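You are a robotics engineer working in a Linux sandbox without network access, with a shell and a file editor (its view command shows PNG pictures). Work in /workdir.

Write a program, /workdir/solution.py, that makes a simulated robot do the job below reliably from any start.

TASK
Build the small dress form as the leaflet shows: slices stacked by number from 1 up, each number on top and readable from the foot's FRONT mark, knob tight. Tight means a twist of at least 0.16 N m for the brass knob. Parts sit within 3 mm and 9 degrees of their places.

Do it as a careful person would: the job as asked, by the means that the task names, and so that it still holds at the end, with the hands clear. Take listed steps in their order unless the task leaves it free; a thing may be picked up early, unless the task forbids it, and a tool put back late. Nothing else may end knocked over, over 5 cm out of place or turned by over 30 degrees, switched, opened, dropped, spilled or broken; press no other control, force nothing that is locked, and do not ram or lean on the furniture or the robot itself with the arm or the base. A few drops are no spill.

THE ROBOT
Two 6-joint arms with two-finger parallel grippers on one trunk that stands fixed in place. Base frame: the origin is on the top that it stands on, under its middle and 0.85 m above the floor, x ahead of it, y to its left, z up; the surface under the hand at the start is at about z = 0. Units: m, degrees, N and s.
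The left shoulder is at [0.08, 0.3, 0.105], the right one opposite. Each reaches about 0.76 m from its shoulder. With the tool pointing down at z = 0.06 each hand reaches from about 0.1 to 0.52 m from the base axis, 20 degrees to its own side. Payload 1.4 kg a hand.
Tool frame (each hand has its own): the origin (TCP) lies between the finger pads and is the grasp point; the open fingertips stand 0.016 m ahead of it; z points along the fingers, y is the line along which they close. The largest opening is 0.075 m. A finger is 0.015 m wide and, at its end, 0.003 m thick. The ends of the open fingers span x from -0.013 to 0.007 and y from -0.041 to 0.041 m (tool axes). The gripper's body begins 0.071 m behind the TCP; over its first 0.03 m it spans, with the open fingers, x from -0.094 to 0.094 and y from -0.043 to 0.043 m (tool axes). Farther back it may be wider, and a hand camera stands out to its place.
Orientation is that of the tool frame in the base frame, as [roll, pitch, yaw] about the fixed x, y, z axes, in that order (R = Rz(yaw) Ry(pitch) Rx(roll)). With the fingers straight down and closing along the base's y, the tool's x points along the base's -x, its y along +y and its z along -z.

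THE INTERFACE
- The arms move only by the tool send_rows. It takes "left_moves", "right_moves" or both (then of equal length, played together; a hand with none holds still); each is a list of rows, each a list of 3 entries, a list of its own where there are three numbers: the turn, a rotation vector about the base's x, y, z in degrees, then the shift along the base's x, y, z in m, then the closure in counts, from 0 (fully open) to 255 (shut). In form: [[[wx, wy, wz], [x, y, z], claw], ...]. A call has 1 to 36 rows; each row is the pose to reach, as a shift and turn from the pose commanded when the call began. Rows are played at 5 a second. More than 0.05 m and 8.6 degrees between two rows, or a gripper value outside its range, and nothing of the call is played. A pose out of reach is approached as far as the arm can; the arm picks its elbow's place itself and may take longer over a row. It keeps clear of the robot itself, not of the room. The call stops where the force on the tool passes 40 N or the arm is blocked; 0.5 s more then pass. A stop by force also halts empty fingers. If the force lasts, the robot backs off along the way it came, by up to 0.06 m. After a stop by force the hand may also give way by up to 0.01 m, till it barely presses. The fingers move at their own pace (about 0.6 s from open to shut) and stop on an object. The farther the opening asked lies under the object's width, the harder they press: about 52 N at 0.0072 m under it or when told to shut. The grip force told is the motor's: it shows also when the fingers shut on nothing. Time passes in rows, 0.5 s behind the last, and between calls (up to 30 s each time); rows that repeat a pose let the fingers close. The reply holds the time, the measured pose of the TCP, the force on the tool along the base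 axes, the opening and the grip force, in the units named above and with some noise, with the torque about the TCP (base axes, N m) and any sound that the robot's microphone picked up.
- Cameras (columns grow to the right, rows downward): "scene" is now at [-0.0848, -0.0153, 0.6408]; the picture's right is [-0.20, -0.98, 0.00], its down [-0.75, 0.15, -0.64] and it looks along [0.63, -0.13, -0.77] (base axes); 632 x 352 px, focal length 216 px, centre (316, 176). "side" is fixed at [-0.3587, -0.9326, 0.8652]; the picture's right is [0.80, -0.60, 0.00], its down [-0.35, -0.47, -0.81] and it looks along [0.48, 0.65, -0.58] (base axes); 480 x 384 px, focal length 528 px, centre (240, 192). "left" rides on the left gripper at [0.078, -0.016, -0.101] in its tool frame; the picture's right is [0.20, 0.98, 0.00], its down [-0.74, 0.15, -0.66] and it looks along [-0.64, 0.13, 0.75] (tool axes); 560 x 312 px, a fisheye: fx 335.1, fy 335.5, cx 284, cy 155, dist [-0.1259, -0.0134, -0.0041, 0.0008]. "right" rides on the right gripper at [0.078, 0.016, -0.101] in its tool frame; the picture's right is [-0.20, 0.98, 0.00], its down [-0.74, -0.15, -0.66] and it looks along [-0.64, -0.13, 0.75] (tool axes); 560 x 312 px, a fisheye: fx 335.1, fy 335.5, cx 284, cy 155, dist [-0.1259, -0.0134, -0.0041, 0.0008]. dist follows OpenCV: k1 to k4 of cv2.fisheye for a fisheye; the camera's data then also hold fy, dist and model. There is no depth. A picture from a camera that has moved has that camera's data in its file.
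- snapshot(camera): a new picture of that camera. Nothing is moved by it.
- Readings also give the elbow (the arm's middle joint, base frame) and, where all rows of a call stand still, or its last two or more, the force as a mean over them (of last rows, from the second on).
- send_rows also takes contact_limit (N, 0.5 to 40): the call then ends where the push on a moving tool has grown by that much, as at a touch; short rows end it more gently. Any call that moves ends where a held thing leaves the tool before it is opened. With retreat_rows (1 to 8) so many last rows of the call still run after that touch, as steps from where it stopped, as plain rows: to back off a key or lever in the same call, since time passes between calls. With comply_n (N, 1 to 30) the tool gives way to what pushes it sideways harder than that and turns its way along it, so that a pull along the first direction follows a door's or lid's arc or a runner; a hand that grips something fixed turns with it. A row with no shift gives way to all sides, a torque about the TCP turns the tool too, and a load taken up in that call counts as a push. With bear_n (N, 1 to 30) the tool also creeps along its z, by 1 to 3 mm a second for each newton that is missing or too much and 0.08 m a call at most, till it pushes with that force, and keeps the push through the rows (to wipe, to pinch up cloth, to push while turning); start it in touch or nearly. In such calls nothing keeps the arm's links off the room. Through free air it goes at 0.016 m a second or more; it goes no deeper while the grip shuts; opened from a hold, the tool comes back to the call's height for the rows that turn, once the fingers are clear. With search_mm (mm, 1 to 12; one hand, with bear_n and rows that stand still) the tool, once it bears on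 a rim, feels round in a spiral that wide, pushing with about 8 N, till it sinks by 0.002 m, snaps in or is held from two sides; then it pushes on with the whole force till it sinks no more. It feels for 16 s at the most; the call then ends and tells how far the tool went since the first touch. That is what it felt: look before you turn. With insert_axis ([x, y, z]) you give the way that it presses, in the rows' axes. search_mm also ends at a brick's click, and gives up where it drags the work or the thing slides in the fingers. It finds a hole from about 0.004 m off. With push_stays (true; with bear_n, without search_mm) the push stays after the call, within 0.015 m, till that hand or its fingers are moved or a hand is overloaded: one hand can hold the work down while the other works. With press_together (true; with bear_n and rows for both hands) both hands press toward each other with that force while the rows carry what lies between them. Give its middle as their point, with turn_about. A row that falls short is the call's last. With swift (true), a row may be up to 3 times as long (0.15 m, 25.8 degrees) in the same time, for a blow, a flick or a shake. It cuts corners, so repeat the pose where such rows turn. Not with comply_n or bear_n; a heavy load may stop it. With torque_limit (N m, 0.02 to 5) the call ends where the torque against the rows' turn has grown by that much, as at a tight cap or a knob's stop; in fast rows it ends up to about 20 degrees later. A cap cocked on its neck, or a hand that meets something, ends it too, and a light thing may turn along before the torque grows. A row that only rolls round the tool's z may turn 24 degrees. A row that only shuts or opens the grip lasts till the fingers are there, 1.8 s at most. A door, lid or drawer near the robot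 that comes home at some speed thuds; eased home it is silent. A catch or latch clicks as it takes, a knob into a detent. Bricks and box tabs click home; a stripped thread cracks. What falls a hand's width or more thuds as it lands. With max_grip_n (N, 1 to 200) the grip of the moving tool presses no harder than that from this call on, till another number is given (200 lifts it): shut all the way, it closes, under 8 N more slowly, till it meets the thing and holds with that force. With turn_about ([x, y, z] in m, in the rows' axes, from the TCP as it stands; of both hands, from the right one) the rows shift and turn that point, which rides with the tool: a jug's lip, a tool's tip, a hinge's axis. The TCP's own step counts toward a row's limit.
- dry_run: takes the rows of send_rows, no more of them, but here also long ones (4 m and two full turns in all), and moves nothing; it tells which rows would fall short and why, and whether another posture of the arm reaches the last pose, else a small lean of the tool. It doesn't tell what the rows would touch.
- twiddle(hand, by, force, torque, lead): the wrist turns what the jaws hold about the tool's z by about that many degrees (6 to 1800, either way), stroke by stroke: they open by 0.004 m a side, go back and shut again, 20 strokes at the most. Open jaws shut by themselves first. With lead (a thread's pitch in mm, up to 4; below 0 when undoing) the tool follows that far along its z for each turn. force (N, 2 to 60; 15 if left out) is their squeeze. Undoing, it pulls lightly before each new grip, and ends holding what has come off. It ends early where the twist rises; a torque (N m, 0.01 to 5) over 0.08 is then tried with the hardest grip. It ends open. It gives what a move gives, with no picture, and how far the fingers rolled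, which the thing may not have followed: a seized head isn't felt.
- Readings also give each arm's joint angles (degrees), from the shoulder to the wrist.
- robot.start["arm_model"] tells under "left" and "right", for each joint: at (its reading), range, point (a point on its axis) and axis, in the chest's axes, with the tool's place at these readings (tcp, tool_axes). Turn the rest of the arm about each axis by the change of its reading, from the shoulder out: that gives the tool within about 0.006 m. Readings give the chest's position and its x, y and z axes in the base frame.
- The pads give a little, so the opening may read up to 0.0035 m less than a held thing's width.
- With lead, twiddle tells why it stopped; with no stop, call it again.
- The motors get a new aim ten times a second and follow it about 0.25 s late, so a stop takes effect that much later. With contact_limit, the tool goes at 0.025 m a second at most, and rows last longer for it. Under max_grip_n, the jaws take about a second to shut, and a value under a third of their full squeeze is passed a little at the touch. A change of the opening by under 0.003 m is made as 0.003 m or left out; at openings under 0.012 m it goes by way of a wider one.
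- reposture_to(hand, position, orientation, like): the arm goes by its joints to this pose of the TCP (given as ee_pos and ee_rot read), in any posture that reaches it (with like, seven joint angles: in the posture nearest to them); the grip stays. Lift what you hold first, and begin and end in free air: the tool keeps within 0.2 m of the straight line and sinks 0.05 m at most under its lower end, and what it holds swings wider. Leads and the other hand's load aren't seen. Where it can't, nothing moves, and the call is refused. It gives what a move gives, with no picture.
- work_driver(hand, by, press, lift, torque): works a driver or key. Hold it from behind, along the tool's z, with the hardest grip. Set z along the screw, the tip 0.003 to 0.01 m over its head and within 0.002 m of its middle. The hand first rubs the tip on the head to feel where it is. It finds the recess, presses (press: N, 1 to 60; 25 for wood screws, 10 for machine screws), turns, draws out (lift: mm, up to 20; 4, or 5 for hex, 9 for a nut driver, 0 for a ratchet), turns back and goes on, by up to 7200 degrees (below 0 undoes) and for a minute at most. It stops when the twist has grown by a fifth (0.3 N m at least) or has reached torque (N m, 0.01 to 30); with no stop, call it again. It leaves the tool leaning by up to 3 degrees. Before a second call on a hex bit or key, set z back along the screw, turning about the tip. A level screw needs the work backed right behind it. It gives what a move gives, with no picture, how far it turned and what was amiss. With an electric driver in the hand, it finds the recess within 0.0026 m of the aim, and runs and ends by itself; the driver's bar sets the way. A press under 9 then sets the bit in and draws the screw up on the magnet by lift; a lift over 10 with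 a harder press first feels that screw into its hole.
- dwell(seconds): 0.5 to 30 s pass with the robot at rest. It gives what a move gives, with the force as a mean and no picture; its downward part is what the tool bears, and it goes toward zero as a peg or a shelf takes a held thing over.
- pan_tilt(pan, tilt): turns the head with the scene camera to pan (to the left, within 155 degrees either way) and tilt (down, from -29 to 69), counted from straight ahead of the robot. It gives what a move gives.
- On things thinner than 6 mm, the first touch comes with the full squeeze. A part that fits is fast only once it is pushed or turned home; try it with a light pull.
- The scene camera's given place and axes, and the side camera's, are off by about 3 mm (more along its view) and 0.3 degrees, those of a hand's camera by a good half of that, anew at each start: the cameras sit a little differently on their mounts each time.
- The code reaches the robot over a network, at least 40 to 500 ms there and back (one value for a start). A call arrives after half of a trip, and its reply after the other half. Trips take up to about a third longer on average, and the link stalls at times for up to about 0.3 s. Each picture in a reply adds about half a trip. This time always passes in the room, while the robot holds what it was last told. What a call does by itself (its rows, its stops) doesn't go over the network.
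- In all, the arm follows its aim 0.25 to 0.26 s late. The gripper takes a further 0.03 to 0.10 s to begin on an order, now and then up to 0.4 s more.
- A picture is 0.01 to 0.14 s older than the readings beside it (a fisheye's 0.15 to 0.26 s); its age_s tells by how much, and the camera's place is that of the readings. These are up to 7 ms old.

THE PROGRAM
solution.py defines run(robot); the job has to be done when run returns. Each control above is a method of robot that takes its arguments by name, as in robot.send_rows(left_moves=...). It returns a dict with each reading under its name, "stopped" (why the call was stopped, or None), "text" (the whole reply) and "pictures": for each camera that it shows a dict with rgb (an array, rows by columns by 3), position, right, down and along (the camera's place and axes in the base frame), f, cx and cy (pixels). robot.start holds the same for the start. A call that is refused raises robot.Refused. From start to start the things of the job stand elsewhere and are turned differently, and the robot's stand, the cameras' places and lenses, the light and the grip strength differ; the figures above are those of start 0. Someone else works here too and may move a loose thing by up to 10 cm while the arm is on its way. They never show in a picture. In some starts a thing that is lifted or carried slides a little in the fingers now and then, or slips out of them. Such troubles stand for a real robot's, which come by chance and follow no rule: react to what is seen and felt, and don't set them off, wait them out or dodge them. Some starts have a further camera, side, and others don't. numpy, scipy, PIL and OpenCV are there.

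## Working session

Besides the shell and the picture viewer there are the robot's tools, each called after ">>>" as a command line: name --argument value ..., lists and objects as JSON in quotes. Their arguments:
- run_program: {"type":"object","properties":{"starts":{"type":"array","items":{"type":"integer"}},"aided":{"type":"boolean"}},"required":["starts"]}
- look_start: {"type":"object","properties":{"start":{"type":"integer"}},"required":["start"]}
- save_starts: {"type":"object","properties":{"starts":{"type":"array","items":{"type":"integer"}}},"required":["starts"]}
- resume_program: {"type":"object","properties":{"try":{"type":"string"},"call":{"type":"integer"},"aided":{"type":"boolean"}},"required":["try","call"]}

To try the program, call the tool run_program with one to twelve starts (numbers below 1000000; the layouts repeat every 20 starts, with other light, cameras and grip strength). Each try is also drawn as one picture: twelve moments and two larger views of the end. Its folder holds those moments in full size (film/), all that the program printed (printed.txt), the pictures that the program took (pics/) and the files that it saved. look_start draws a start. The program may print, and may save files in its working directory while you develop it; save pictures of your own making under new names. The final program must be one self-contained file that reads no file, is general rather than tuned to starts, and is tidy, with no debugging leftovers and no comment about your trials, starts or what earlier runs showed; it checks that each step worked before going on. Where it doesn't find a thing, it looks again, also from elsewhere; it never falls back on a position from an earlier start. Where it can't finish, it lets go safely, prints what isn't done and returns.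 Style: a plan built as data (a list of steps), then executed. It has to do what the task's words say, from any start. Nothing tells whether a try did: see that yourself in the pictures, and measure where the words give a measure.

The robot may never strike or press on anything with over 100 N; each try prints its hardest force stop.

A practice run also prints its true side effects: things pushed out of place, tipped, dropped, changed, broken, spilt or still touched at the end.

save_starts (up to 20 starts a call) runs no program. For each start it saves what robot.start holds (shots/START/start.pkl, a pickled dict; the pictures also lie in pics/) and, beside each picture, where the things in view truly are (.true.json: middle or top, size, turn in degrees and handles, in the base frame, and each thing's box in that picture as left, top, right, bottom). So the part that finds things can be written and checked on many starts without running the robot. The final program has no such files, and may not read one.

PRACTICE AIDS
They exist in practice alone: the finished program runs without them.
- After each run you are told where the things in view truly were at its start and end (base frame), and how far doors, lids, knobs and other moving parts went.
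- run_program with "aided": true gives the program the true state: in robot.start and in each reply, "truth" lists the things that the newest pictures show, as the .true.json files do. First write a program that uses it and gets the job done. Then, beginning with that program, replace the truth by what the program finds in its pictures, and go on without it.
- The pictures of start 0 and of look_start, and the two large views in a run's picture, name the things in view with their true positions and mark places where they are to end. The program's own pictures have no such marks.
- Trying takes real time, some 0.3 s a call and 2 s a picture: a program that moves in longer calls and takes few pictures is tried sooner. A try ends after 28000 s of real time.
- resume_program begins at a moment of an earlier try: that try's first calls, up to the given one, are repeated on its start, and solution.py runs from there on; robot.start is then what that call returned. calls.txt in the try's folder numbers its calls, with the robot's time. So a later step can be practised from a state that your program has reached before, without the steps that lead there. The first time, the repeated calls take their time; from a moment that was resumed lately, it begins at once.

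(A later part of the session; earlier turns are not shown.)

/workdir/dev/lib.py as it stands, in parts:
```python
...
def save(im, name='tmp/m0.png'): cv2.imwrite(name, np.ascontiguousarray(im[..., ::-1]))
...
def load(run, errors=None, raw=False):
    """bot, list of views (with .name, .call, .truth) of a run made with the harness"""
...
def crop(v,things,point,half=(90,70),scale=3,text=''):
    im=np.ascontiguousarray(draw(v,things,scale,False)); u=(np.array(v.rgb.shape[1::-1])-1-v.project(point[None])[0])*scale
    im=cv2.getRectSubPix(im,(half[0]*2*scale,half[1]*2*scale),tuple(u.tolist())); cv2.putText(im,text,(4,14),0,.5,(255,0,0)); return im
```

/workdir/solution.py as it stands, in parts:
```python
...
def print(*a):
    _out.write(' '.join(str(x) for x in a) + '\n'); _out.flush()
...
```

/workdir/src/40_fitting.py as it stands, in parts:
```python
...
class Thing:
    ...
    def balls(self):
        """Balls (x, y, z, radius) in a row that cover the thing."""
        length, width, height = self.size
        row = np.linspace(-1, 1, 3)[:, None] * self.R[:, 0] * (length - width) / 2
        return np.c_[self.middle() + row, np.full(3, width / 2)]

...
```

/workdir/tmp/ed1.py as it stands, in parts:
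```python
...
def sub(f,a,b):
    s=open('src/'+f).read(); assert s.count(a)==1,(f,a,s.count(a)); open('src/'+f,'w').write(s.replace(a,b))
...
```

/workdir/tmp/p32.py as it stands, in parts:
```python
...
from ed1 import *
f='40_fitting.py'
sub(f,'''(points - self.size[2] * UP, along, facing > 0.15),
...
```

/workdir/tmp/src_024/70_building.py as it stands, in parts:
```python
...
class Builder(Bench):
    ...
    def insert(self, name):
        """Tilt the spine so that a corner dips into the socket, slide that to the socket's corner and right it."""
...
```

```bash
cd /workdir; python - <<'E'
import sys; sys.path.insert(0,'dev')
from ed1 import *
sub('40_fitting.py','length, width, height = self.size\n','length, width = self.size[:2]\n')
E
python dev/final.py; rm -rf tmp/src_032; cp -r src tmp/src_032; cp solution.py tmp/final_032.py; grep -n "open(\|pickle\|truth" solution.py; python -c "import solution; print(len(solution.PLAN))"
```

```text
undefined set()
unused {'run'}
1941 lines; longest 142
24
```

>>> run_program --starts '[503,507,516,501]'

```text
start 503: the program ran to its end; ended at 4146 s after 1305 calls; force stops 0; side effects: none; picture: runs/032_start503/film.png
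truly, at the start (base frame, m): dress form foot middle [0.274, -0.038, 0.018], turned -92.0 degrees; square spine middle [0.39, -0.427, 0.142], turned -90.0 degrees; thick column middle [0.39, -0.222, 0.023], turned -90.0 degrees; oval hem plate middle [0.305, -0.347, 0.013], turned -90.0 degrees; plywood slice middle [0.305, 0.289, 0.014], turned -90.0 degrees; plywood slice middle [0.222, -0.414, 0.014], turned -90.0 degrees; plywood slice middle [0.388, 0.38, 0.014], turned -90.0 degrees; plywood slice middle [0.222, 0.187, 0.014], turned -90.0 degrees; plywood slice middle [0.222, -0.317, 0.014], turned -90.0 degrees; plywood slice middle [0.222, 0.276, 0.014], turned -90.0 degrees; plywood slice middle [0.305, 0.389, 0.014], turned -90.0 degrees; plywood slice middle [0.305, 0.185, 0.014], turned -90.0 degrees; plywood slice middle [0.227, -0.212, 0.014], turned 0.0 degrees; plywood slice middle [0.404, 0.172, 0.014], turned 64.0 degrees; plywood slice middle [0.305, -0.234, 0.014], turned -90.0 degrees; plywood slice middle [0.222, 0.374, 0.014], turned -90.0 degrees
truly, at the end (base frame, m): dress form foot middle [0.274, -0.038, 0.018], turned -92.0 degrees; square spine middle [0.274, -0.038, 0.142], turned -5.0 degrees; thick column middle [0.274, -0.038, 0.051], turned -94.0 degrees; oval hem plate middle [0.274, -0.038, 0.07], turned 86.0 degrees; plywood slice middle [0.275, -0.038, 0.081], turned -94.0 degrees; plywood slice middle [0.276, -0.038, 0.093], turned -95.0 degrees; plywood slice middle [0.276, -0.038, 0.105], turned -95.0 degrees; plywood slice middle [0.275, -0.038, 0.116], turned -95.0 degrees; plywood slice middle [0.274, -0.038, 0.128], turned -95.0 degrees; plywood slice middle [0.274, -0.038, 0.14], turned -95.0 degrees; plywood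 slice middle [0.273, -0.038, 0.152], turned -95.0 degrees; plywood slice middle [0.272, -0.038, 0.164], turned -95.0 degrees; plywood slice middle [0.27, -0.038, 0.176], turned -95.0 degrees; plywood slice middle [0.272, -0.038, 0.188], turned -95.0 degrees; plywood slice middle [0.274, -0.038, 0.2], turned -95.0 degrees; plywood slice middle [0.275, -0.038, 0.212], turned -95.0 degrees
The dress form is built and its knob is tight.

start 507: the program ran to its end; ended at 4228 s after 1296 calls; force stops 0; side effects: none; picture: runs/032_start507/film.png
truly, at the start (base frame, m): dress form foot middle [0.272, -0.024, 0.018], turned -88.0 degrees; square spine middle [0.39, -0.427, 0.142], turned -90.0 degrees; thick column middle [0.438, -0.447, 0.02], turned 25.0 degrees; oval hem plate middle [0.305, -0.347, 0.013], turned -90.0 degrees; plywood slice middle [0.305, 0.289, 0.014], turned -90.0 degrees; plywood slice middle [0.222, -0.414, 0.014], turned -90.0 degrees; plywood slice middle [0.388, 0.38, 0.014], turned -90.0 degrees; plywood slice middle [0.222, 0.187, 0.014], turned -90.0 degrees; plywood slice middle [0.222, -0.317, 0.014], turned -90.0 degrees; plywood slice middle [0.222, 0.276, 0.014], turned -90.0 degrees; plywood slice middle [0.305, 0.389, 0.014], turned -90.0 degrees; plywood slice middle [0.305, 0.185, 0.014], turned -90.0 degrees; plywood slice middle [0.222, -0.225, 0.014], turned -90.0 degrees; plywood slice middle [0.388, 0.189, 0.014], turned -90.0 degrees; plywood slice middle [0.305, -0.234, 0.014], turned -90.0 degrees; plywood slice middle [0.222, 0.374, 0.014], turned -90.0 degrees
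truly, at the end (base frame, m): dress form foot middle [0.272, -0.024, 0.018], turned -89.0 degrees; square spine middle [0.273, -0.024, 0.142], turned -1.0 degrees; thick column middle [0.273, -0.024, 0.051], turned 180.0 degrees; oval hem plate middle [0.273, -0.024, 0.07], turned 89.0 degrees; plywood slice middle [0.274, -0.024, 0.081], turned -91.0 degrees; plywood slice middle [0.275, -0.024, 0.093], turned -91.0 degrees; plywood slice middle [0.275, -0.024, 0.105], turned -91.0 degrees; plywood slice middle [0.274, -0.024, 0.116], turned -91.0 degrees; plywood slice middle [0.273, -0.024, 0.128], turned -91.0 degrees; plywood slice middle [0.273, -0.024, 0.14], turned -91.0 degrees; plywood slice middle [0.272, -0.024, 0.152], turned -91.0 degrees; plywood slice middle [0.271, -0.024, 0.164], turned -91.0 degrees; plywood slice middle [0.269, -0.024, 0.176], turned -91.0 degrees; plywood slice middle [0.271, -0.024, 0.188], turned -90.0 degrees; plywood slice middle [0.273, -0.024, 0.2], turned -90.0 degrees; plywood slice middle [0.274, -0.024, 0.212], turned -91.0 degrees
The dress form is built and its knob is tight.

start 516: the program ran to its end; ended at 784 s after 419 calls; force stops 0; side effects: none; picture: runs/032_start516/film.png
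truly, at the start (base frame, m): dress form foot middle [0.276, -0.037, 0.018], turned -91.0 degrees; square spine middle [0.39, -0.427, 0.142], turned -90.0 degrees; thick column middle [0.346, -0.452, 0.023], turned 12.0 degrees; oval hem plate middle [0.305, -0.347, 0.013], turned -90.0 degrees; plywood slice middle [0.305, 0.289, 0.014], turned -90.0 degrees; plywood slice middle [0.222, -0.414, 0.014], turned -90.0 degrees; plywood slice middle [0.4, 0.38, 0.014], turned -10.0 degrees; plywood slice middle [0.222, 0.187, 0.014], turned -90.0 degrees; plywood slice middle [0.202, -0.325, 0.014], turned 0.0 degrees; plywood slice middle [0.222, 0.276, 0.014], turned -90.0 degrees; plywood slice middle [0.305, 0.389, 0.014], turned -90.0 degrees; plywood slice middle [0.305, 0.185, 0.014], turned -90.0 degrees; plywood slice middle [0.222, -0.225, 0.014], turned -90.0 degrees; plywood slice middle [0.388, 0.189, 0.014], turned -90.0 degrees; plywood slice middle [0.305, -0.234, 0.014], turned -90.0 degrees; plywood slice middle [0.212, 0.355, 0.014], turned 160.0 degrees
truly, at the end (base frame, m): dress form foot middle [0.275, -0.036, 0.018], turned -91.0 degrees; square spine middle [0.5, -0.267, 0.16], turned -53.0 degrees; thick column middle [0.502, -0.306, 0.042], turned 53.0 degrees; oval hem plate middle [0.403, -0.249, 0.025], turned -55.0 degrees; plywood slice middle [0.305, 0.289, 0.014], turned -90.0 degrees; plywood slice middle [0.35, -0.352, 0.023], turned -58.0 degrees; plywood slice middle [0.4, 0.38, 0.014], turned -10.0 degrees; plywood slice middle [0.222, 0.187, 0.014], turned -90.0 degrees; plywood slice middle [0.292, -0.292, 0.02], turned 30.0 degrees; plywood slice middle [0.222, 0.276, 0.014], turned -90.0 degrees; plywood slice middle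 [0.305, 0.389, 0.014], turned -90.0 degrees; plywood slice middle [0.305, 0.185, 0.014], turned -90.0 degrees; plywood slice middle [0.256, -0.21, 0.017], turned -50.0 degrees; plywood slice middle [0.388, 0.189, 0.014], turned -90.0 degrees; plywood slice middle [0.325, -0.158, 0.021], turned -52.0 degrees; plywood slice middle [0.212, 0.355, 0.014], turned 160.0 degrees
plant: the spine jams in its block
plant: the spine has gone from its place
plant: the spine was not found
plant: the right hand cannot reach
plant: the right hand cannot reach
plant: the right hand cannot reach
plant: the right hand cannot reach
plant: the right hand cannot reach
Not done: plant, find_all, stack column, stack hem, stack slice 1, stack slice 2, stack slice 3, stack slice 4, stack slice 5, stack slice 6, stack slice 7, stack slice 8, stack slice 9, stack slice 10, stack slice 11, stack slice 12, stack slice 13, stack neck, stack cap, set_knob, screw, recover

start 501: the program ran to its end; ended at 3818 s after 1315 calls; force stops 0; side effects: none; picture: runs/032_start501/film.png
truly, at the start (base frame, m): dress form foot middle [0.27, -0.027, 0.018], turned -83.0 degrees; square spine middle [0.39, -0.427, 0.142], turned -90.0 degrees; thick column middle [0.39, -0.222, 0.023], turned -90.0 degrees; oval hem plate middle [0.305, -0.347, 0.013], turned -90.0 degrees; plywood slice middle [0.305, 0.289, 0.014], turned -90.0 degrees; plywood slice middle [0.222, -0.414, 0.014], turned -90.0 degrees; plywood slice middle [0.388, 0.38, 0.014], turned -90.0 degrees; plywood slice middle [0.222, 0.187, 0.014], turned -90.0 degrees; plywood slice middle [0.222, -0.317, 0.014], turned -90.0 degrees; plywood slice middle [0.205, 0.268, 0.014], turned -13.0 degrees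; plywood slice middle [0.305, 0.389, 0.014], turned -90.0 degrees; plywood slice middle [0.305, 0.185, 0.014], turned -90.0 degrees; plywood slice middle [0.222, -0.225, 0.014], turned -90.0 degrees; plywood slice middle [0.388, 0.189, 0.014], turned -90.0 degrees; plywood slice middle [0.305, -0.234, 0.014], turned -90.0 degrees; plywood slice middle [0.222, 0.374, 0.014], turned -90.0 degrees
truly, at the end (base frame, m): dress form foot middle [0.27, -0.026, 0.018], turned -83.0 degrees; square spine middle [0.27, -0.026, 0.142], turned 5.0 degrees; thick column middle [0.27, -0.026, 0.051], turned -175.0 degrees; oval hem plate middle [0.27, -0.026, 0.07], turned 95.0 degrees; plywood slice middle [0.271, -0.026, 0.081], turned -85.0 degrees; plywood slice middle [0.272, -0.026, 0.093], turned -85.0 degrees; plywood slice middle [0.272, -0.026, 0.105], turned -85.0 degrees; plywood slice middle [0.271, -0.026, 0.116], turned -85.0 degrees; plywood slice middle [0.27, -0.026, 0.128], turned -85.0 degrees; plywood slice middle [0.27, -0.026, 0.14], turned -85.0 degrees; plywood slice middle [0.269, -0.026, 0.152], turned -86.0 degrees; plywood slice middle [0.268, -0.026, 0.164], turned -85.0 degrees; plywood slice middle [0.266, -0.026, 0.176], turned -85.0 degrees; plywood slice middle [0.268, -0.025, 0.188], turned -86.0 degrees; plywood slice middle [0.269, -0.025, 0.2], turned -85.0 degrees; plywood slice middle [0.27, -0.025, 0.212], turned -85.0 degrees
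The dress form is built and its knob is tight.
```

View /workdir/runs/032_start516/film.png

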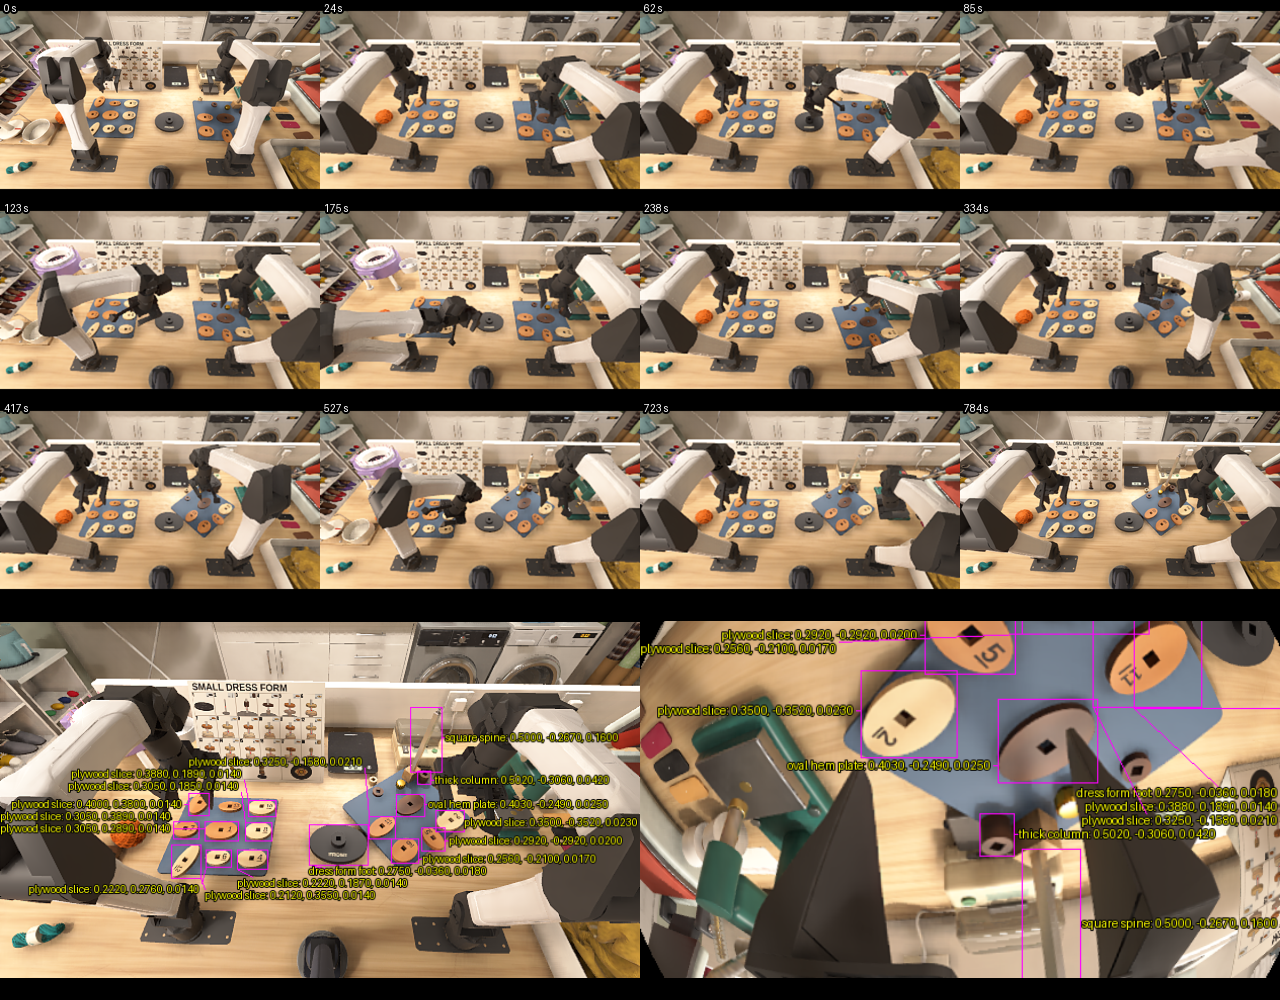

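```bash
cd /workdir; sed -n 114,150p runs/032_start516/calls.txt | tr '\n' ';'; echo; ls runs/032_start516/pics | grep png | sed -n 56,75p | tr '\n' ' '; ls runs/032_start516/film; sed -n 1,30p runs/029_start216/out.txt | cut -c1-200
```

```text
114 191.8 s snapshot;115 194.3 s send_rows;116 194.3 s snapshot;117 207.9 s send_rows;118 209.1 s send_rows;119 212.7 s send_rows;120 212.7 s snapshot;121 218.2 s send_rows;122 218.2 s snapshot;123 224.5 s send_rows;124 226.3 s send_rows;125 228.2 s send_rows;126 230.2 s send_rows;127 231.4 s send_rows;128 232.8 s send_rows;129 233.9 s send_rows;130 235.3 s send_rows;131 237.7 s send_rows;132 242.3 s send_rows;133 243.7 s send_rows;134 249.3 s send_rows;135 249.4 s snapshot;136 252.0 s send_rows;137 252.1 s snapshot;138 256.9 s send_rows;139 256.9 s snapshot;140 259.2 s send_rows;141 259.2 s snapshot;142 261.2 s send_rows;143 261.5 s snapshot;144 263.3 s send_rows;145 263.4 s snapshot;146 265.9 s send_rows;147 270.6 s send_rows;148 275.0 s send_rows;149 275.1 s snapshot;150 278.3 s send_rows;
132_left.png 135_left.png 137_left.png 139_left.png 141_left.png 146_right.png 148_right.png 163_right.png 166_right.png 168_right.png 170_right.png 172_right.png 174_right.png 179_right.png 181_right.png 184_right.png 186_right.png 188_right.png 190_right.png 194_right.png 00_0s.png
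01_24s.png
02_62s.png
03_85s.png
04_123s.png
05_175s.png
06_238s.png
07_334s.png
08_417s.png
09_527s.png
10_723s.png
11_784s.png
STEP 0 ('survey', 'right') 0.0 #0 cpu 0
#58 found {'slice 2': 0.99, 'cap': 0.97, 'slice 5': 0.95, 'slice 11': 0.9, 'hem': 0.89, 'slice 9': 0.88, 'foot': 0.8, 'column': 0.79, 'knob': 0.79, 'slice 4': 0.57}
#58 survey right [-0.01  0.32 -0.01  1.3  -0.31  2.11  2.41  2.75 -2.49 -0.2   0.05 -0.07  7.28 -2.29 -2.78  0.1  -1.1 ] shift [0.   0.   0.12] foot [275.11 -37.6   35.88] -92.06111574018963 0.8084632
== checkpoint 58
STEP 1 ('survey', 'left') 107.5 #58 cpu 13
#116 found {'slice 6': 0.99, 'slice 7': 0.98, 'slice 4': 0.98, 'slice 8': 0.97, 'slice 1': 0.97, 'slice 3': 0.96, 'slice 13': 0.95, 'slice 12': 0.93, 'slice 10': 0.93, 'foot': 0.87, 'knob': 0.54}
#116 survey left [-0.    0.61 -0.92 -0.4   0.75  2.94 -2.09  1.16  0.54 -0.01 -0.02 -0.06 -5.89 -0.03 -1.65  0.1  -1.1 ] shift [-2.34 -0.23  1.48] foot [277.45 -37.37  34.52] -90.64775861035469 0.8682
== checkpoint 116
STEP 2 ('plant',) 233.2 #116 cpu 26
#120 relook foot 0.93 [275.31 -37.18  35.24] -90.9 by [ 0.19  0.42 -0.76]
#122 sight 0.96 [ 8.2  -0.14 -0.  ]
#123    trim [-1.11 -0.26 -1.82]
#125 grip spine 0.0113 [-136.65   -0.31  -62.99]
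#129    trim [1.03 0.08 1.52]
#130    trim [0.55 0.35 1.34]
#135 watch ['0.59 0.82', '0.78 0.84'] end [ 0.39 -1.22  0.1 ] turn [ 3.28 -0.31  0.02]
#137    trim [-2.21  2.62  5.67]
#138    trim [-2.02  2.87  5.48]
#140    dip [ 2.92 -4.05 11.22]
#141    slid [ 9.75 -3.36 10.41]
#142 insert [-1.5 -1.5  0. ] [14.61 -3.74 10.71]
#144    trim [ 2.84 -0.5  -4.47]
#145    trim [ 0.78 -2.07 -5.22]
#150 watch ['0.64 0.42', '0.81 0.85'] end [ -0.65 -11.75   1.26] turn [-2.5  -1.26  0.02]
#151    trim [ 0.35 -2.5  -2.7 ]
#152    trim [-0.93 -0.44 -2.22]
#157 watch ['0.62 0.43', '0.79 0.85'] end [ 0.18 -0.47  0.  ] turn [-1.08  0.13 -0.  ]
#159    trim [0.99 2.58 5.39]
#160    trim [0.24 2.48 5.32]
#162    dip [  1.08 -11.7    3.63]
```

```bash
cd /workdir; python - <<'E'
from PIL import Image
import glob,os
r='runs/032_start516/'
fs=sorted([f for f in glob.glob(r+'pics/*.png')],key=lambda f:int(os.path.basename(f).split('_')[0]))
print([os.path.basename(f) for f in fs[58:70]])
ims=[Image.open(r+'film/06_238s.png').convert('RGB')]; print(ims[0].size)
w,h=ims[0].size
ims=[ims[0].crop((int(w*.5),int(h*.2),w,int(h*.85))).resize((840,int(840*h*.65/(w*.5))),Image.BICUBIC)]+[Image.open(f).convert('RGB').rotate(180).resize((840,468),Image.BICUBIC) for f in fs[61:66]]
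im=Image.new('RGB',(1680,620+2*468))
for i,a in enumerate(ims): im.paste(a,(i%2*840,0 if i<2 else 620+(i//2-1)*468))
im.save('tmp/m0.png')
E
```

```text
['139_left.png', '141_left.png', '146_right.png', '148_right.png', '163_right.png', '166_right.png', '168_right.png', '170_right.png', '172_right.png', '174_right.png', '179_right.png', '181_right.png']
(640, 400)
```

View /workdir/tmp/m0.png

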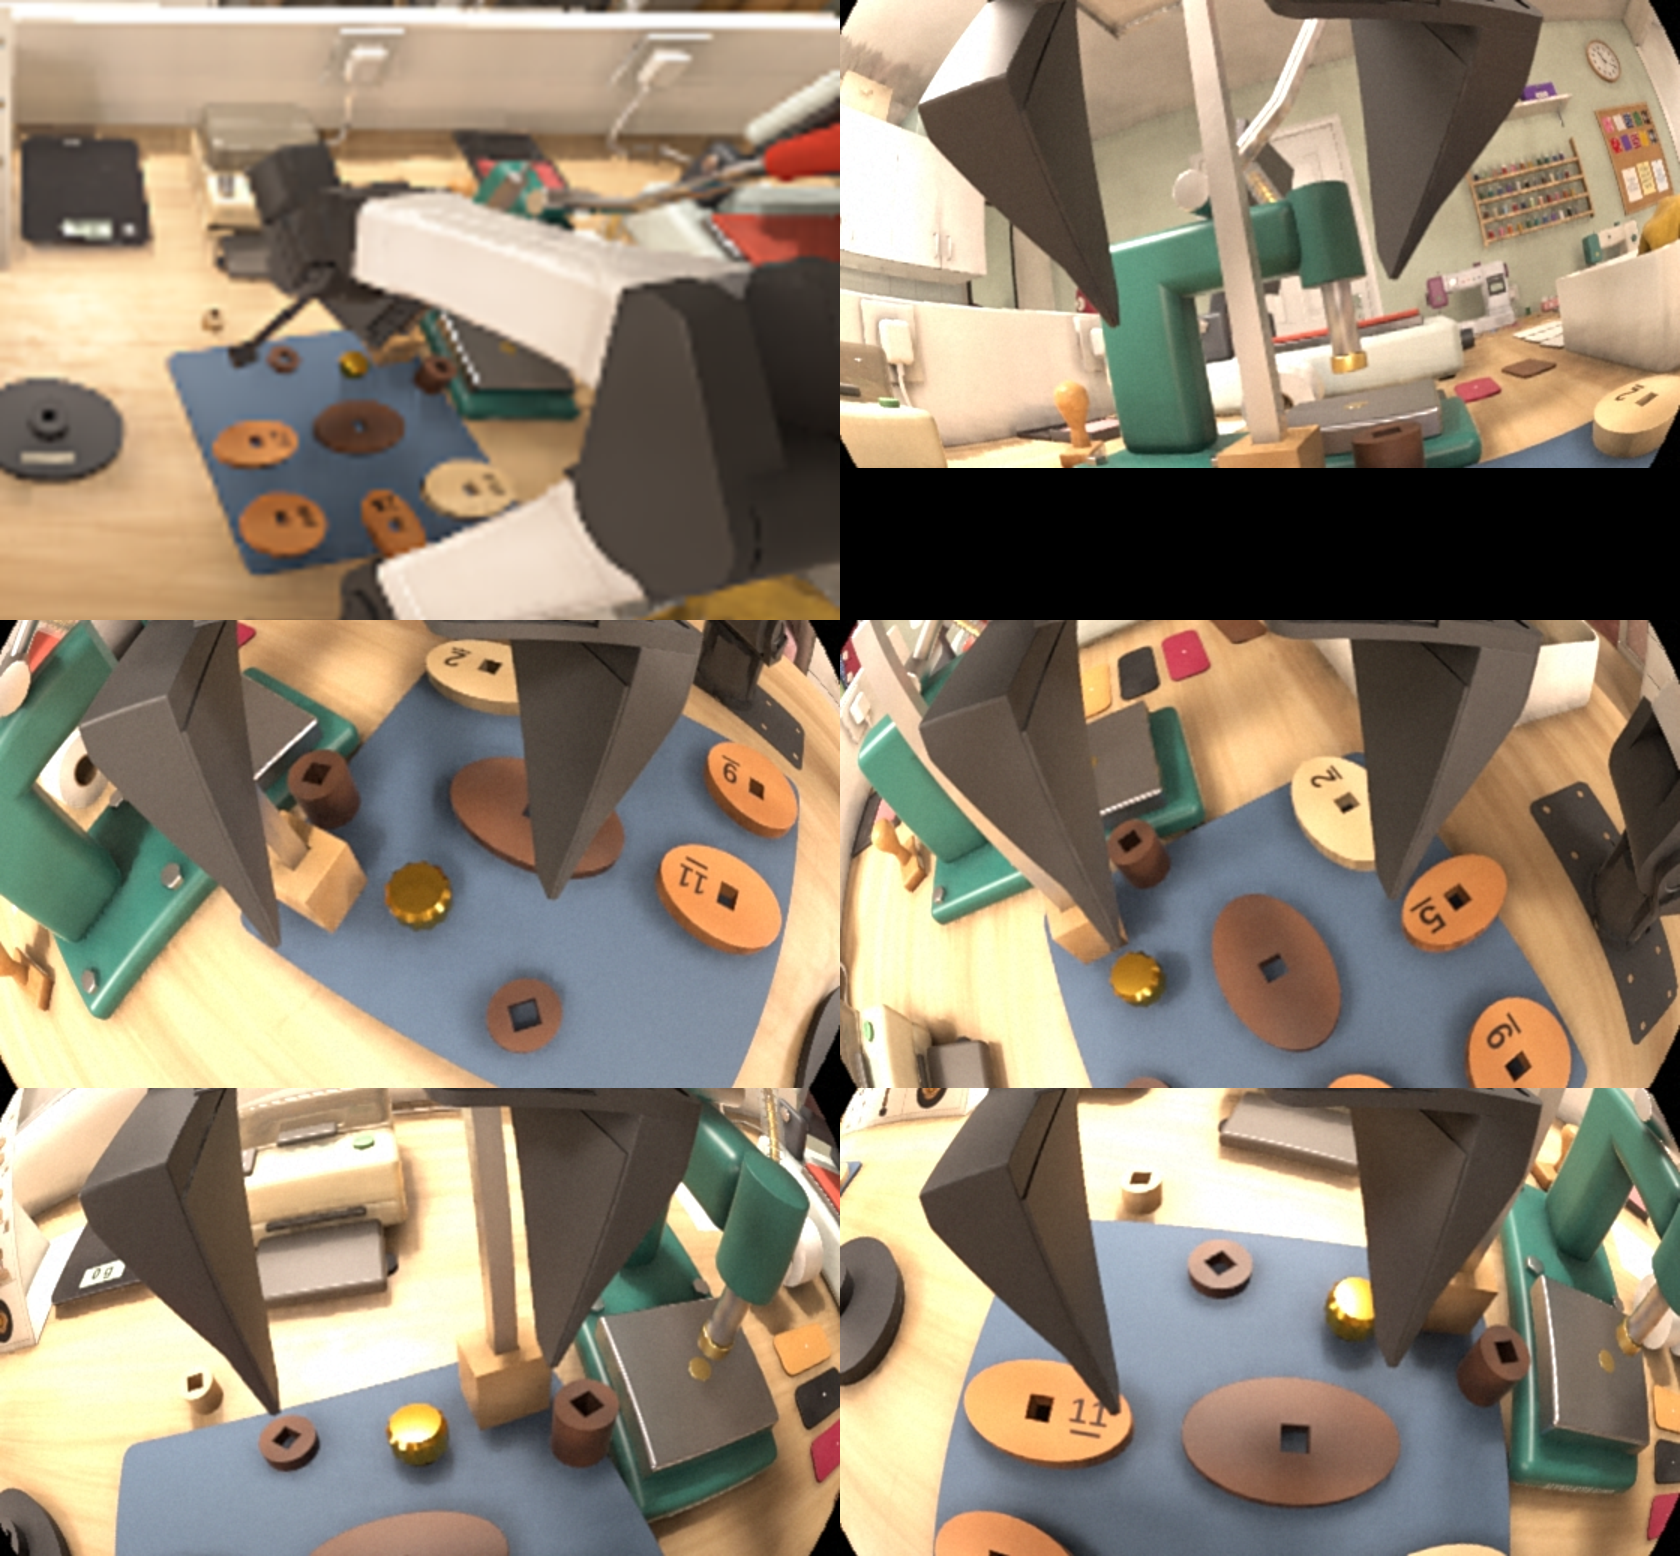

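```bash
cd /workdir; sed -n 143,185p runs/032_start516/calls.txt | tr '\n' ';'; python - <<'E'
from PIL import Image, ImageDraw
import glob,os
r='runs/032_start516/'
fs=sorted([f for f in glob.glob(r+'pics/*.png')],key=lambda f:int(os.path.basename(f).split('_')[0]))
fs=fs[66:78]
im=Image.new('RGB',(1680,4*312))
for i,f in enumerate(fs):
    a=Image.open(f).convert('RGB').rotate(180); ImageDraw.Draw(a).text((5,5),os.path.basename(f),fill=(255,0,0)); im.paste(a,(i%3*560,i//3*312))
im.save('tmp/m0.png')
E
```

```text
143 261.5 s snapshot;144 263.3 s send_rows;145 263.4 s snapshot;146 265.9 s send_rows;147 270.6 s send_rows;148 275.0 s send_rows;149 275.1 s snapshot;150 278.3 s send_rows;151 278.4 s snapshot;152 282.8 s send_rows;153 282.8 s snapshot;154 284.9 s send_rows;155 284.9 s snapshot;156 286.7 s send_rows;157 286.8 s snapshot;158 289.4 s send_rows;159 289.5 s snapshot;160 291.9 s send_rows;161 298.2 s send_rows;162 298.3 s snapshot;163 300.1 s send_rows;164 300.1 s snapshot;165 304.4 s send_rows;166 304.4 s snapshot;167 306.6 s send_rows;168 306.7 s snapshot;169 309.3 s send_rows;170 309.4 s snapshot;171 312.8 s send_rows;172 312.8 s snapshot;173 314.9 s send_rows;174 319.8 s send_rows;175 324.3 s send_rows;176 324.4 s snapshot;177 327.8 s send_rows;178 327.9 s snapshot;179 329.9 s send_rows;180 330.0 s snapshot;181 333.8 s send_rows;182 333.9 s snapshot;183 336.3 s send_rows;184 336.4 s snapshot;185 339.2 s send_rows;
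```

View /workdir/tmp/m0.png

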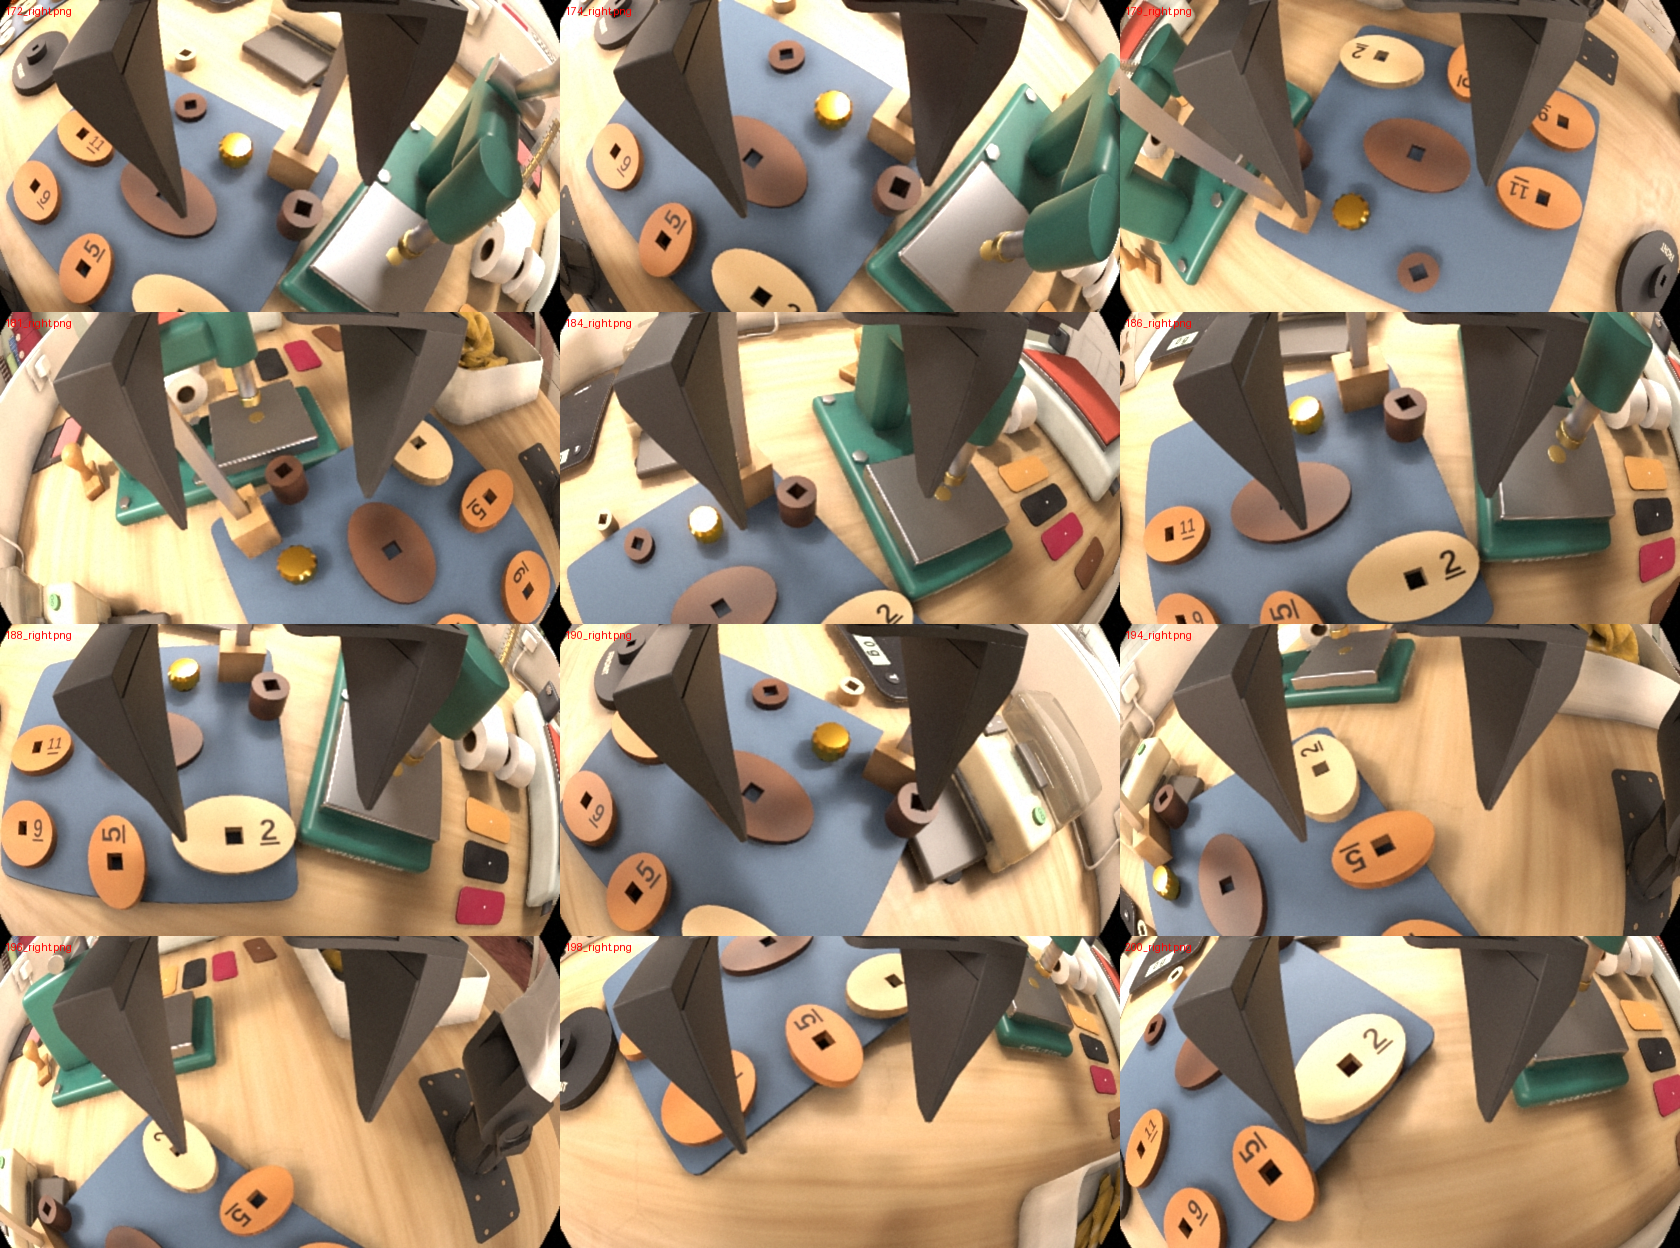

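```bash
cd /workdir; for d in runs/029_start* runs/031_start*; do echo ${d:5} $(grep -m1 " block " $d/out.txt | cut -d' ' -f3-5 | awk '{printf "blk %s %.1f %.1f",$1,$2,$3}') $(grep -m1 " sight " $d/out.txt | cut -d' ' -f2-) $(grep -m1 "grip spine" $d/out.txt | cut -d' ' -f4-) $(grep -m3 drawn $d/out.txt | sed 's/#[0-9]* *drawn//' | tr -d '\n'); done | cut -c1-260; grep -h "survey right" runs/029_start216/out.txt runs/017_start116/out.txt | cut -c1-200
```

```text
029_start200 sight 0.99 [ 5.63 -2.38 0. ] 0.0116 [-136.3 -1.64 -65.03]
029_start202 sight 0.92 [ 7.34 -2.44 0. ] 0.0115 [-137.14 0.13 -64.41]
029_start203 sight 0.95 [ 5.5 -0.26 0. ] 0.0115 [-135.83 0.91 -64.73]
029_start204 sight 0.97 [ 5.32 -1.56 0. ] 0.0116 [-135.28 -0.03 -64.24]
029_start205 sight 0.93 [ 8.35 -3.06 -0. ] 0.0114 [-138.31 -2.21 -61.88]
029_start207 sight 0.97 [ 7.22 -1. 0. ] 0.0113 [-135.84 -0.65 -66.68]
029_start209 sight 0.97 [ 5. -0.82 -0. ] 0.0114 [-137.11 -0.07 -62.87]
029_start211 sight 0.99 [ 6.75 -1.88 -0. ] 0.0114 [-138.09 2.26 -62.65]
029_start212 sight 1.00 [ 4.59 -0.84 0. ] 0.0115 [-137.55 0.38 -63.57]
029_start216 sight 0.96 [ 8.2 -0.14 -0. ] 0.0113 [-136.65 -0.31 -62.99]
029_start218 sight 0.95 [ 7.03 -1.33 -0. ] 0.0114 [-138.96 -2.17 -62.74]
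029_start219 sight 0.96 [4.8 1.57 0. ] 0.0113 [-136.47 -0.52 -63.74]
031_start401 blk 0.65 -0.5 1.0 sight 0.99 [ 7.72 -1.38 0. ] 0.0113 [-137.9 0.89 -63.81] [ 0.64 1.79 -0.57] [-0.3, -0.2, -3.8] [ 0.75 1.44 -1.04] [-0.5, -0.8, -3.0] [ 2.87 -0.59 4.94] [-1.6, 1.7, -3.4]
031_start402 blk 0.66 -0.0 1.2 sight 0.97 [ 8.26 -2.05 0. ] 0.0114 [-137.05 0.66 -64.99] [ 0.4 0.63 -0.24] [0.3, 0.0, -3.6] [ 0.41 0.55 -0.62] [0.4, 0.1, -2.9] [ 0.76 -0.37 2.6 ] [-1.4, 0.7, -2.8]
031_start405 blk 0.60 0.0 1.3 sight 0.88 [ 7.16 -2.96 -0. ] 0.0115 [-138.54 -2.41 -62.95] [-0.29 0.99 -0.21] [-0.9, -1.1, -2.7] [-0.44 0.41 -0.37] [-0.7, -0.3, -3.2] [ 0.14 -0.03 5.55] [-1.6, 0.4, -3.8]
031_start406 blk 0.68 -0.8 -1.4 sight 0.96 [ 5.03 -1.18 -0. ] 0.0116 [-136.7 0.63 -63.45] [ 0.87 0.98 -0.8 ] [-0.1, -1.7, -3.4] [ 0.48 1.15 -1.46] [-0.5, -1.3, -4.2] [ 1.57 -0.45 3.09] [-1.6, 0.0, -3.0]
031_start408 blk 0.34 20.9 0.5 sight 0.97 [ 6.26 -1.5 -0. ] 0.0114 [-138.17 -0.44 -60.95] [0.59 0.86 0.29] [-1.2, 0.9, -3.9] [0.64 0.17 0.11] [0.3, -0.3, -3.2] [ 2.77 -0.35 8.18] [-0.5, 0.5, -2.3]
031_start409 blk 0.66 92.7 92.8 sight 0.92 [ 5.71 -0.4 0. ] 0.0116 [-137.27 -1.34 -63.04] [ 0.15 -0.39 -0.63] [-0.3, -0.6, -3.3] [-0.05 -0.2 0.27] [0.7, -0.5, -3.2] [ 2.35 -1.05 5.34] [-2.1, 0.3, -3.4]
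031_start410 blk 0.64 -1.1 -0.1 sight 0.95 [ 6.43 -1.3 0. ] 0.0116 [-136.25 0.58 -63.74] [ 0.96 1.65 -0. ] [0.7, 0.2, -3.7] [1.12 1.61 0.72] [-0.3, -1.2, -3.1] [1.52 0.95 1.07] [-2.3, 1.4, -4.1]
031_start412 blk 0.71 -1.1 -0.2 sight 0.96 [ 5.68 -0.52 0. ] 0.0115 [-137. -1.47 -63.99] [1.14 0.75 0.13] [0.7, -0.5, -3.5] [1.2 0.4 0.37] [0.6, -0.3, -3.3] [1.83 0.5 1.04] [-1.6, 0.9, -3.3]
031_start414 blk 0.63 0.7 0.7 sight 0.93 [ 4.37 -1.22 -0. ] 0.0114 [-138.14 -1.67 -62.89] [-0.39 0.48 -0.03] [0.1, 0.0, -3.4] [-0.39 0.29 -0.56] [-0.5, 0.1, -3.3] [ 1.22 -0.45 2.16] [-0.4, 0.2, -3.6]
031_start415 blk 0.66 89.7 90.6 sight 0.99 [ 7.43 -2.07 -0. ] 0.0114 [-136.16 -1.6 -63.79] [1.18 0.77 0.46] [-0.6, -0.2, -3.4] [1.46 0.48 0.07] [1.0, -0.7, -3.4] [ 1.92 -0.1 8.18] [-1.7, 0.9, -2.9]
031_start417 blk 0.62 -0.8 -0.9 sight 0.97 [ 4.07 -3.3 0. ] 0.0115 [-136.08 0.45 -63.37] [ 1.29 2.23 -0.71] [-0.6, 0.3, -3.6] [ 0.76 1.12 -0.08] [-1.0, 0.2, -3.3] [3.52 1.65 4.12] [-0.3, 0.7, -2.6]
031_start419 blk 0.66 -0.0 0.5 sight 0.97 [ 6.52 -0.04 -0. ] 0.0113 [-137.19 -0.14 -62.41] [ 1.22 1.07 -0.73] [0.2, -0.4, -3.9] [ 0.83 0.34 -0.91] [1.2, 0.0, -3.6] [2.37 0.21 0.3 ] [-2.3, 0.7, -4.0]
#58 survey right [-0.01  0.32 -0.01  1.3  -0.31  2.11  2.41  2.75 -2.49 -0.2   0.05 -0.07  7.28 -2.29 -2.78  0.1  -1.1 ] shift [0.   0.   0.12] foot [275.11 -37.6   35.88] -92.06111574018963 0.8084632
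```

```bash
cd /workdir; ls runs | grep "start[0-9]*16$\|start16$"; python - <<'E'
import sys; sys.path.insert(0,'dev')
from lib import *
L=pickle.load(open('runs/029_start216/log.pkl','rb'))
for e in L:
    if e[0]=='call' and 120<=e[1]<=131:
        r=e[3]; t=r.get('truth')
        print(e[1],e[2],r.get('right_ee_pos'),r.get('right_ee_rot'),r.get('right_force'),r.get('right_moment'),r.get('right_gripper_width'), (t[1]['centre'],t[1]['yaw'],t[1]['tilt'],t[3]['centre']) if t and len(t)>3 else None)
E
```

```text
008_start16
017_start116
024_start116
029_start216
030_start316
032_start516
120 snapshot None None None None None ([0.39, -0.427, 0.142], -90.0, 0, [0.305, -0.347, 0.013])
121 send_rows [0.3087, -0.442, 0.1185] [-171.3, 61.7, -164.8] [2.0, -1.4, 0.7] [0.03, 0.08, -0.05] 0.075 ([0.39, -0.427, 0.142], -90.0, 0, [0.305, -0.347, 0.013])
122 snapshot None None None None None ([0.39, -0.427, 0.142], -90.0, 0, [0.305, -0.347, 0.013])
123 send_rows [0.3879, -0.4323, 0.1147] [-172.8, 62.1, -166.0] [-0.6, -0.8, 0.0] [0.01, 0.05, -0.01] 0.075 ([0.39, -0.427, 0.142], -90.0, 0, [0.305, -0.347, 0.013])
124 send_rows [0.3893, -0.4319, 0.1171] [-172.2, 62.4, -165.3] [-0.1, -0.5, -0.3] [0.05, -0.02, 0.01] 0.075 ([0.39, -0.427, 0.142], -90.0, 0, [0.305, -0.347, 0.013])
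125 send_rows [0.3895, -0.4305, 0.1172] [-173.0, 62.6, -165.8] [-0.4, 0.3, 0.1] [-0.03, -0.07, 0.05] 0.0113 ([0.39, -0.428, 0.142], -84.0, 0, [0.305, -0.347, 0.013])
126 send_rows [0.3845, -0.4308, 0.13] [-174.7, 60.1, -168.1] [1.0, 0.0, -8.3] [-0.32, -0.46, -0.13] 0.0115 ([0.384, -0.429, 0.153], -86.0, 1, [0.294, -0.355, 0.019])
127 send_rows [0.3864, -0.4328, 0.1756] [-172.3, 60.2, -165.6] [0.8, 0.0, -10.4] [-0.52, -0.62, -0.02] 0.0115 ([0.386, -0.431, 0.198], -85.0, 2, [0.298, -0.361, 0.061])
128 send_rows [0.278, -0.0408, 0.1914] [-172.5, 63.6, -83.4] [-2.0, 0.4, -3.1] [0.03, -0.05, -0.03] 0.0113 ([0.278, -0.047, 0.214], -3.0, 4, [0.292, -0.239, 0.03])
129 send_rows [0.277, -0.0398, 0.1614] [-173.4, 63.4, -84.0] [1.2, 0.6, -0.6] [0.01, 0.05, 0.02] 0.0113 ([0.276, -0.046, 0.184], -2.0, 3, [0.292, -0.239, 0.03])
130 send_rows [0.2765, -0.0395, 0.1612] [-173.1, 63.4, -83.6] [-1.8, -0.6, -2.0] [0.03, -0.01, -0.01] 0.0113 ([0.276, -0.046, 0.184], -2.0, 3, [0.292, -0.239, 0.03])
131 send_rows [0.2764, -0.0395, 0.1614] [-172.7, 63.3, -83.2] [0.0, 0.0, -0.4] [0.0, -0.01, -0.01] 0.0113 ([0.275, -0.045, 0.184], -2.0, 3, [0.292, -0.239, 0.03])
```

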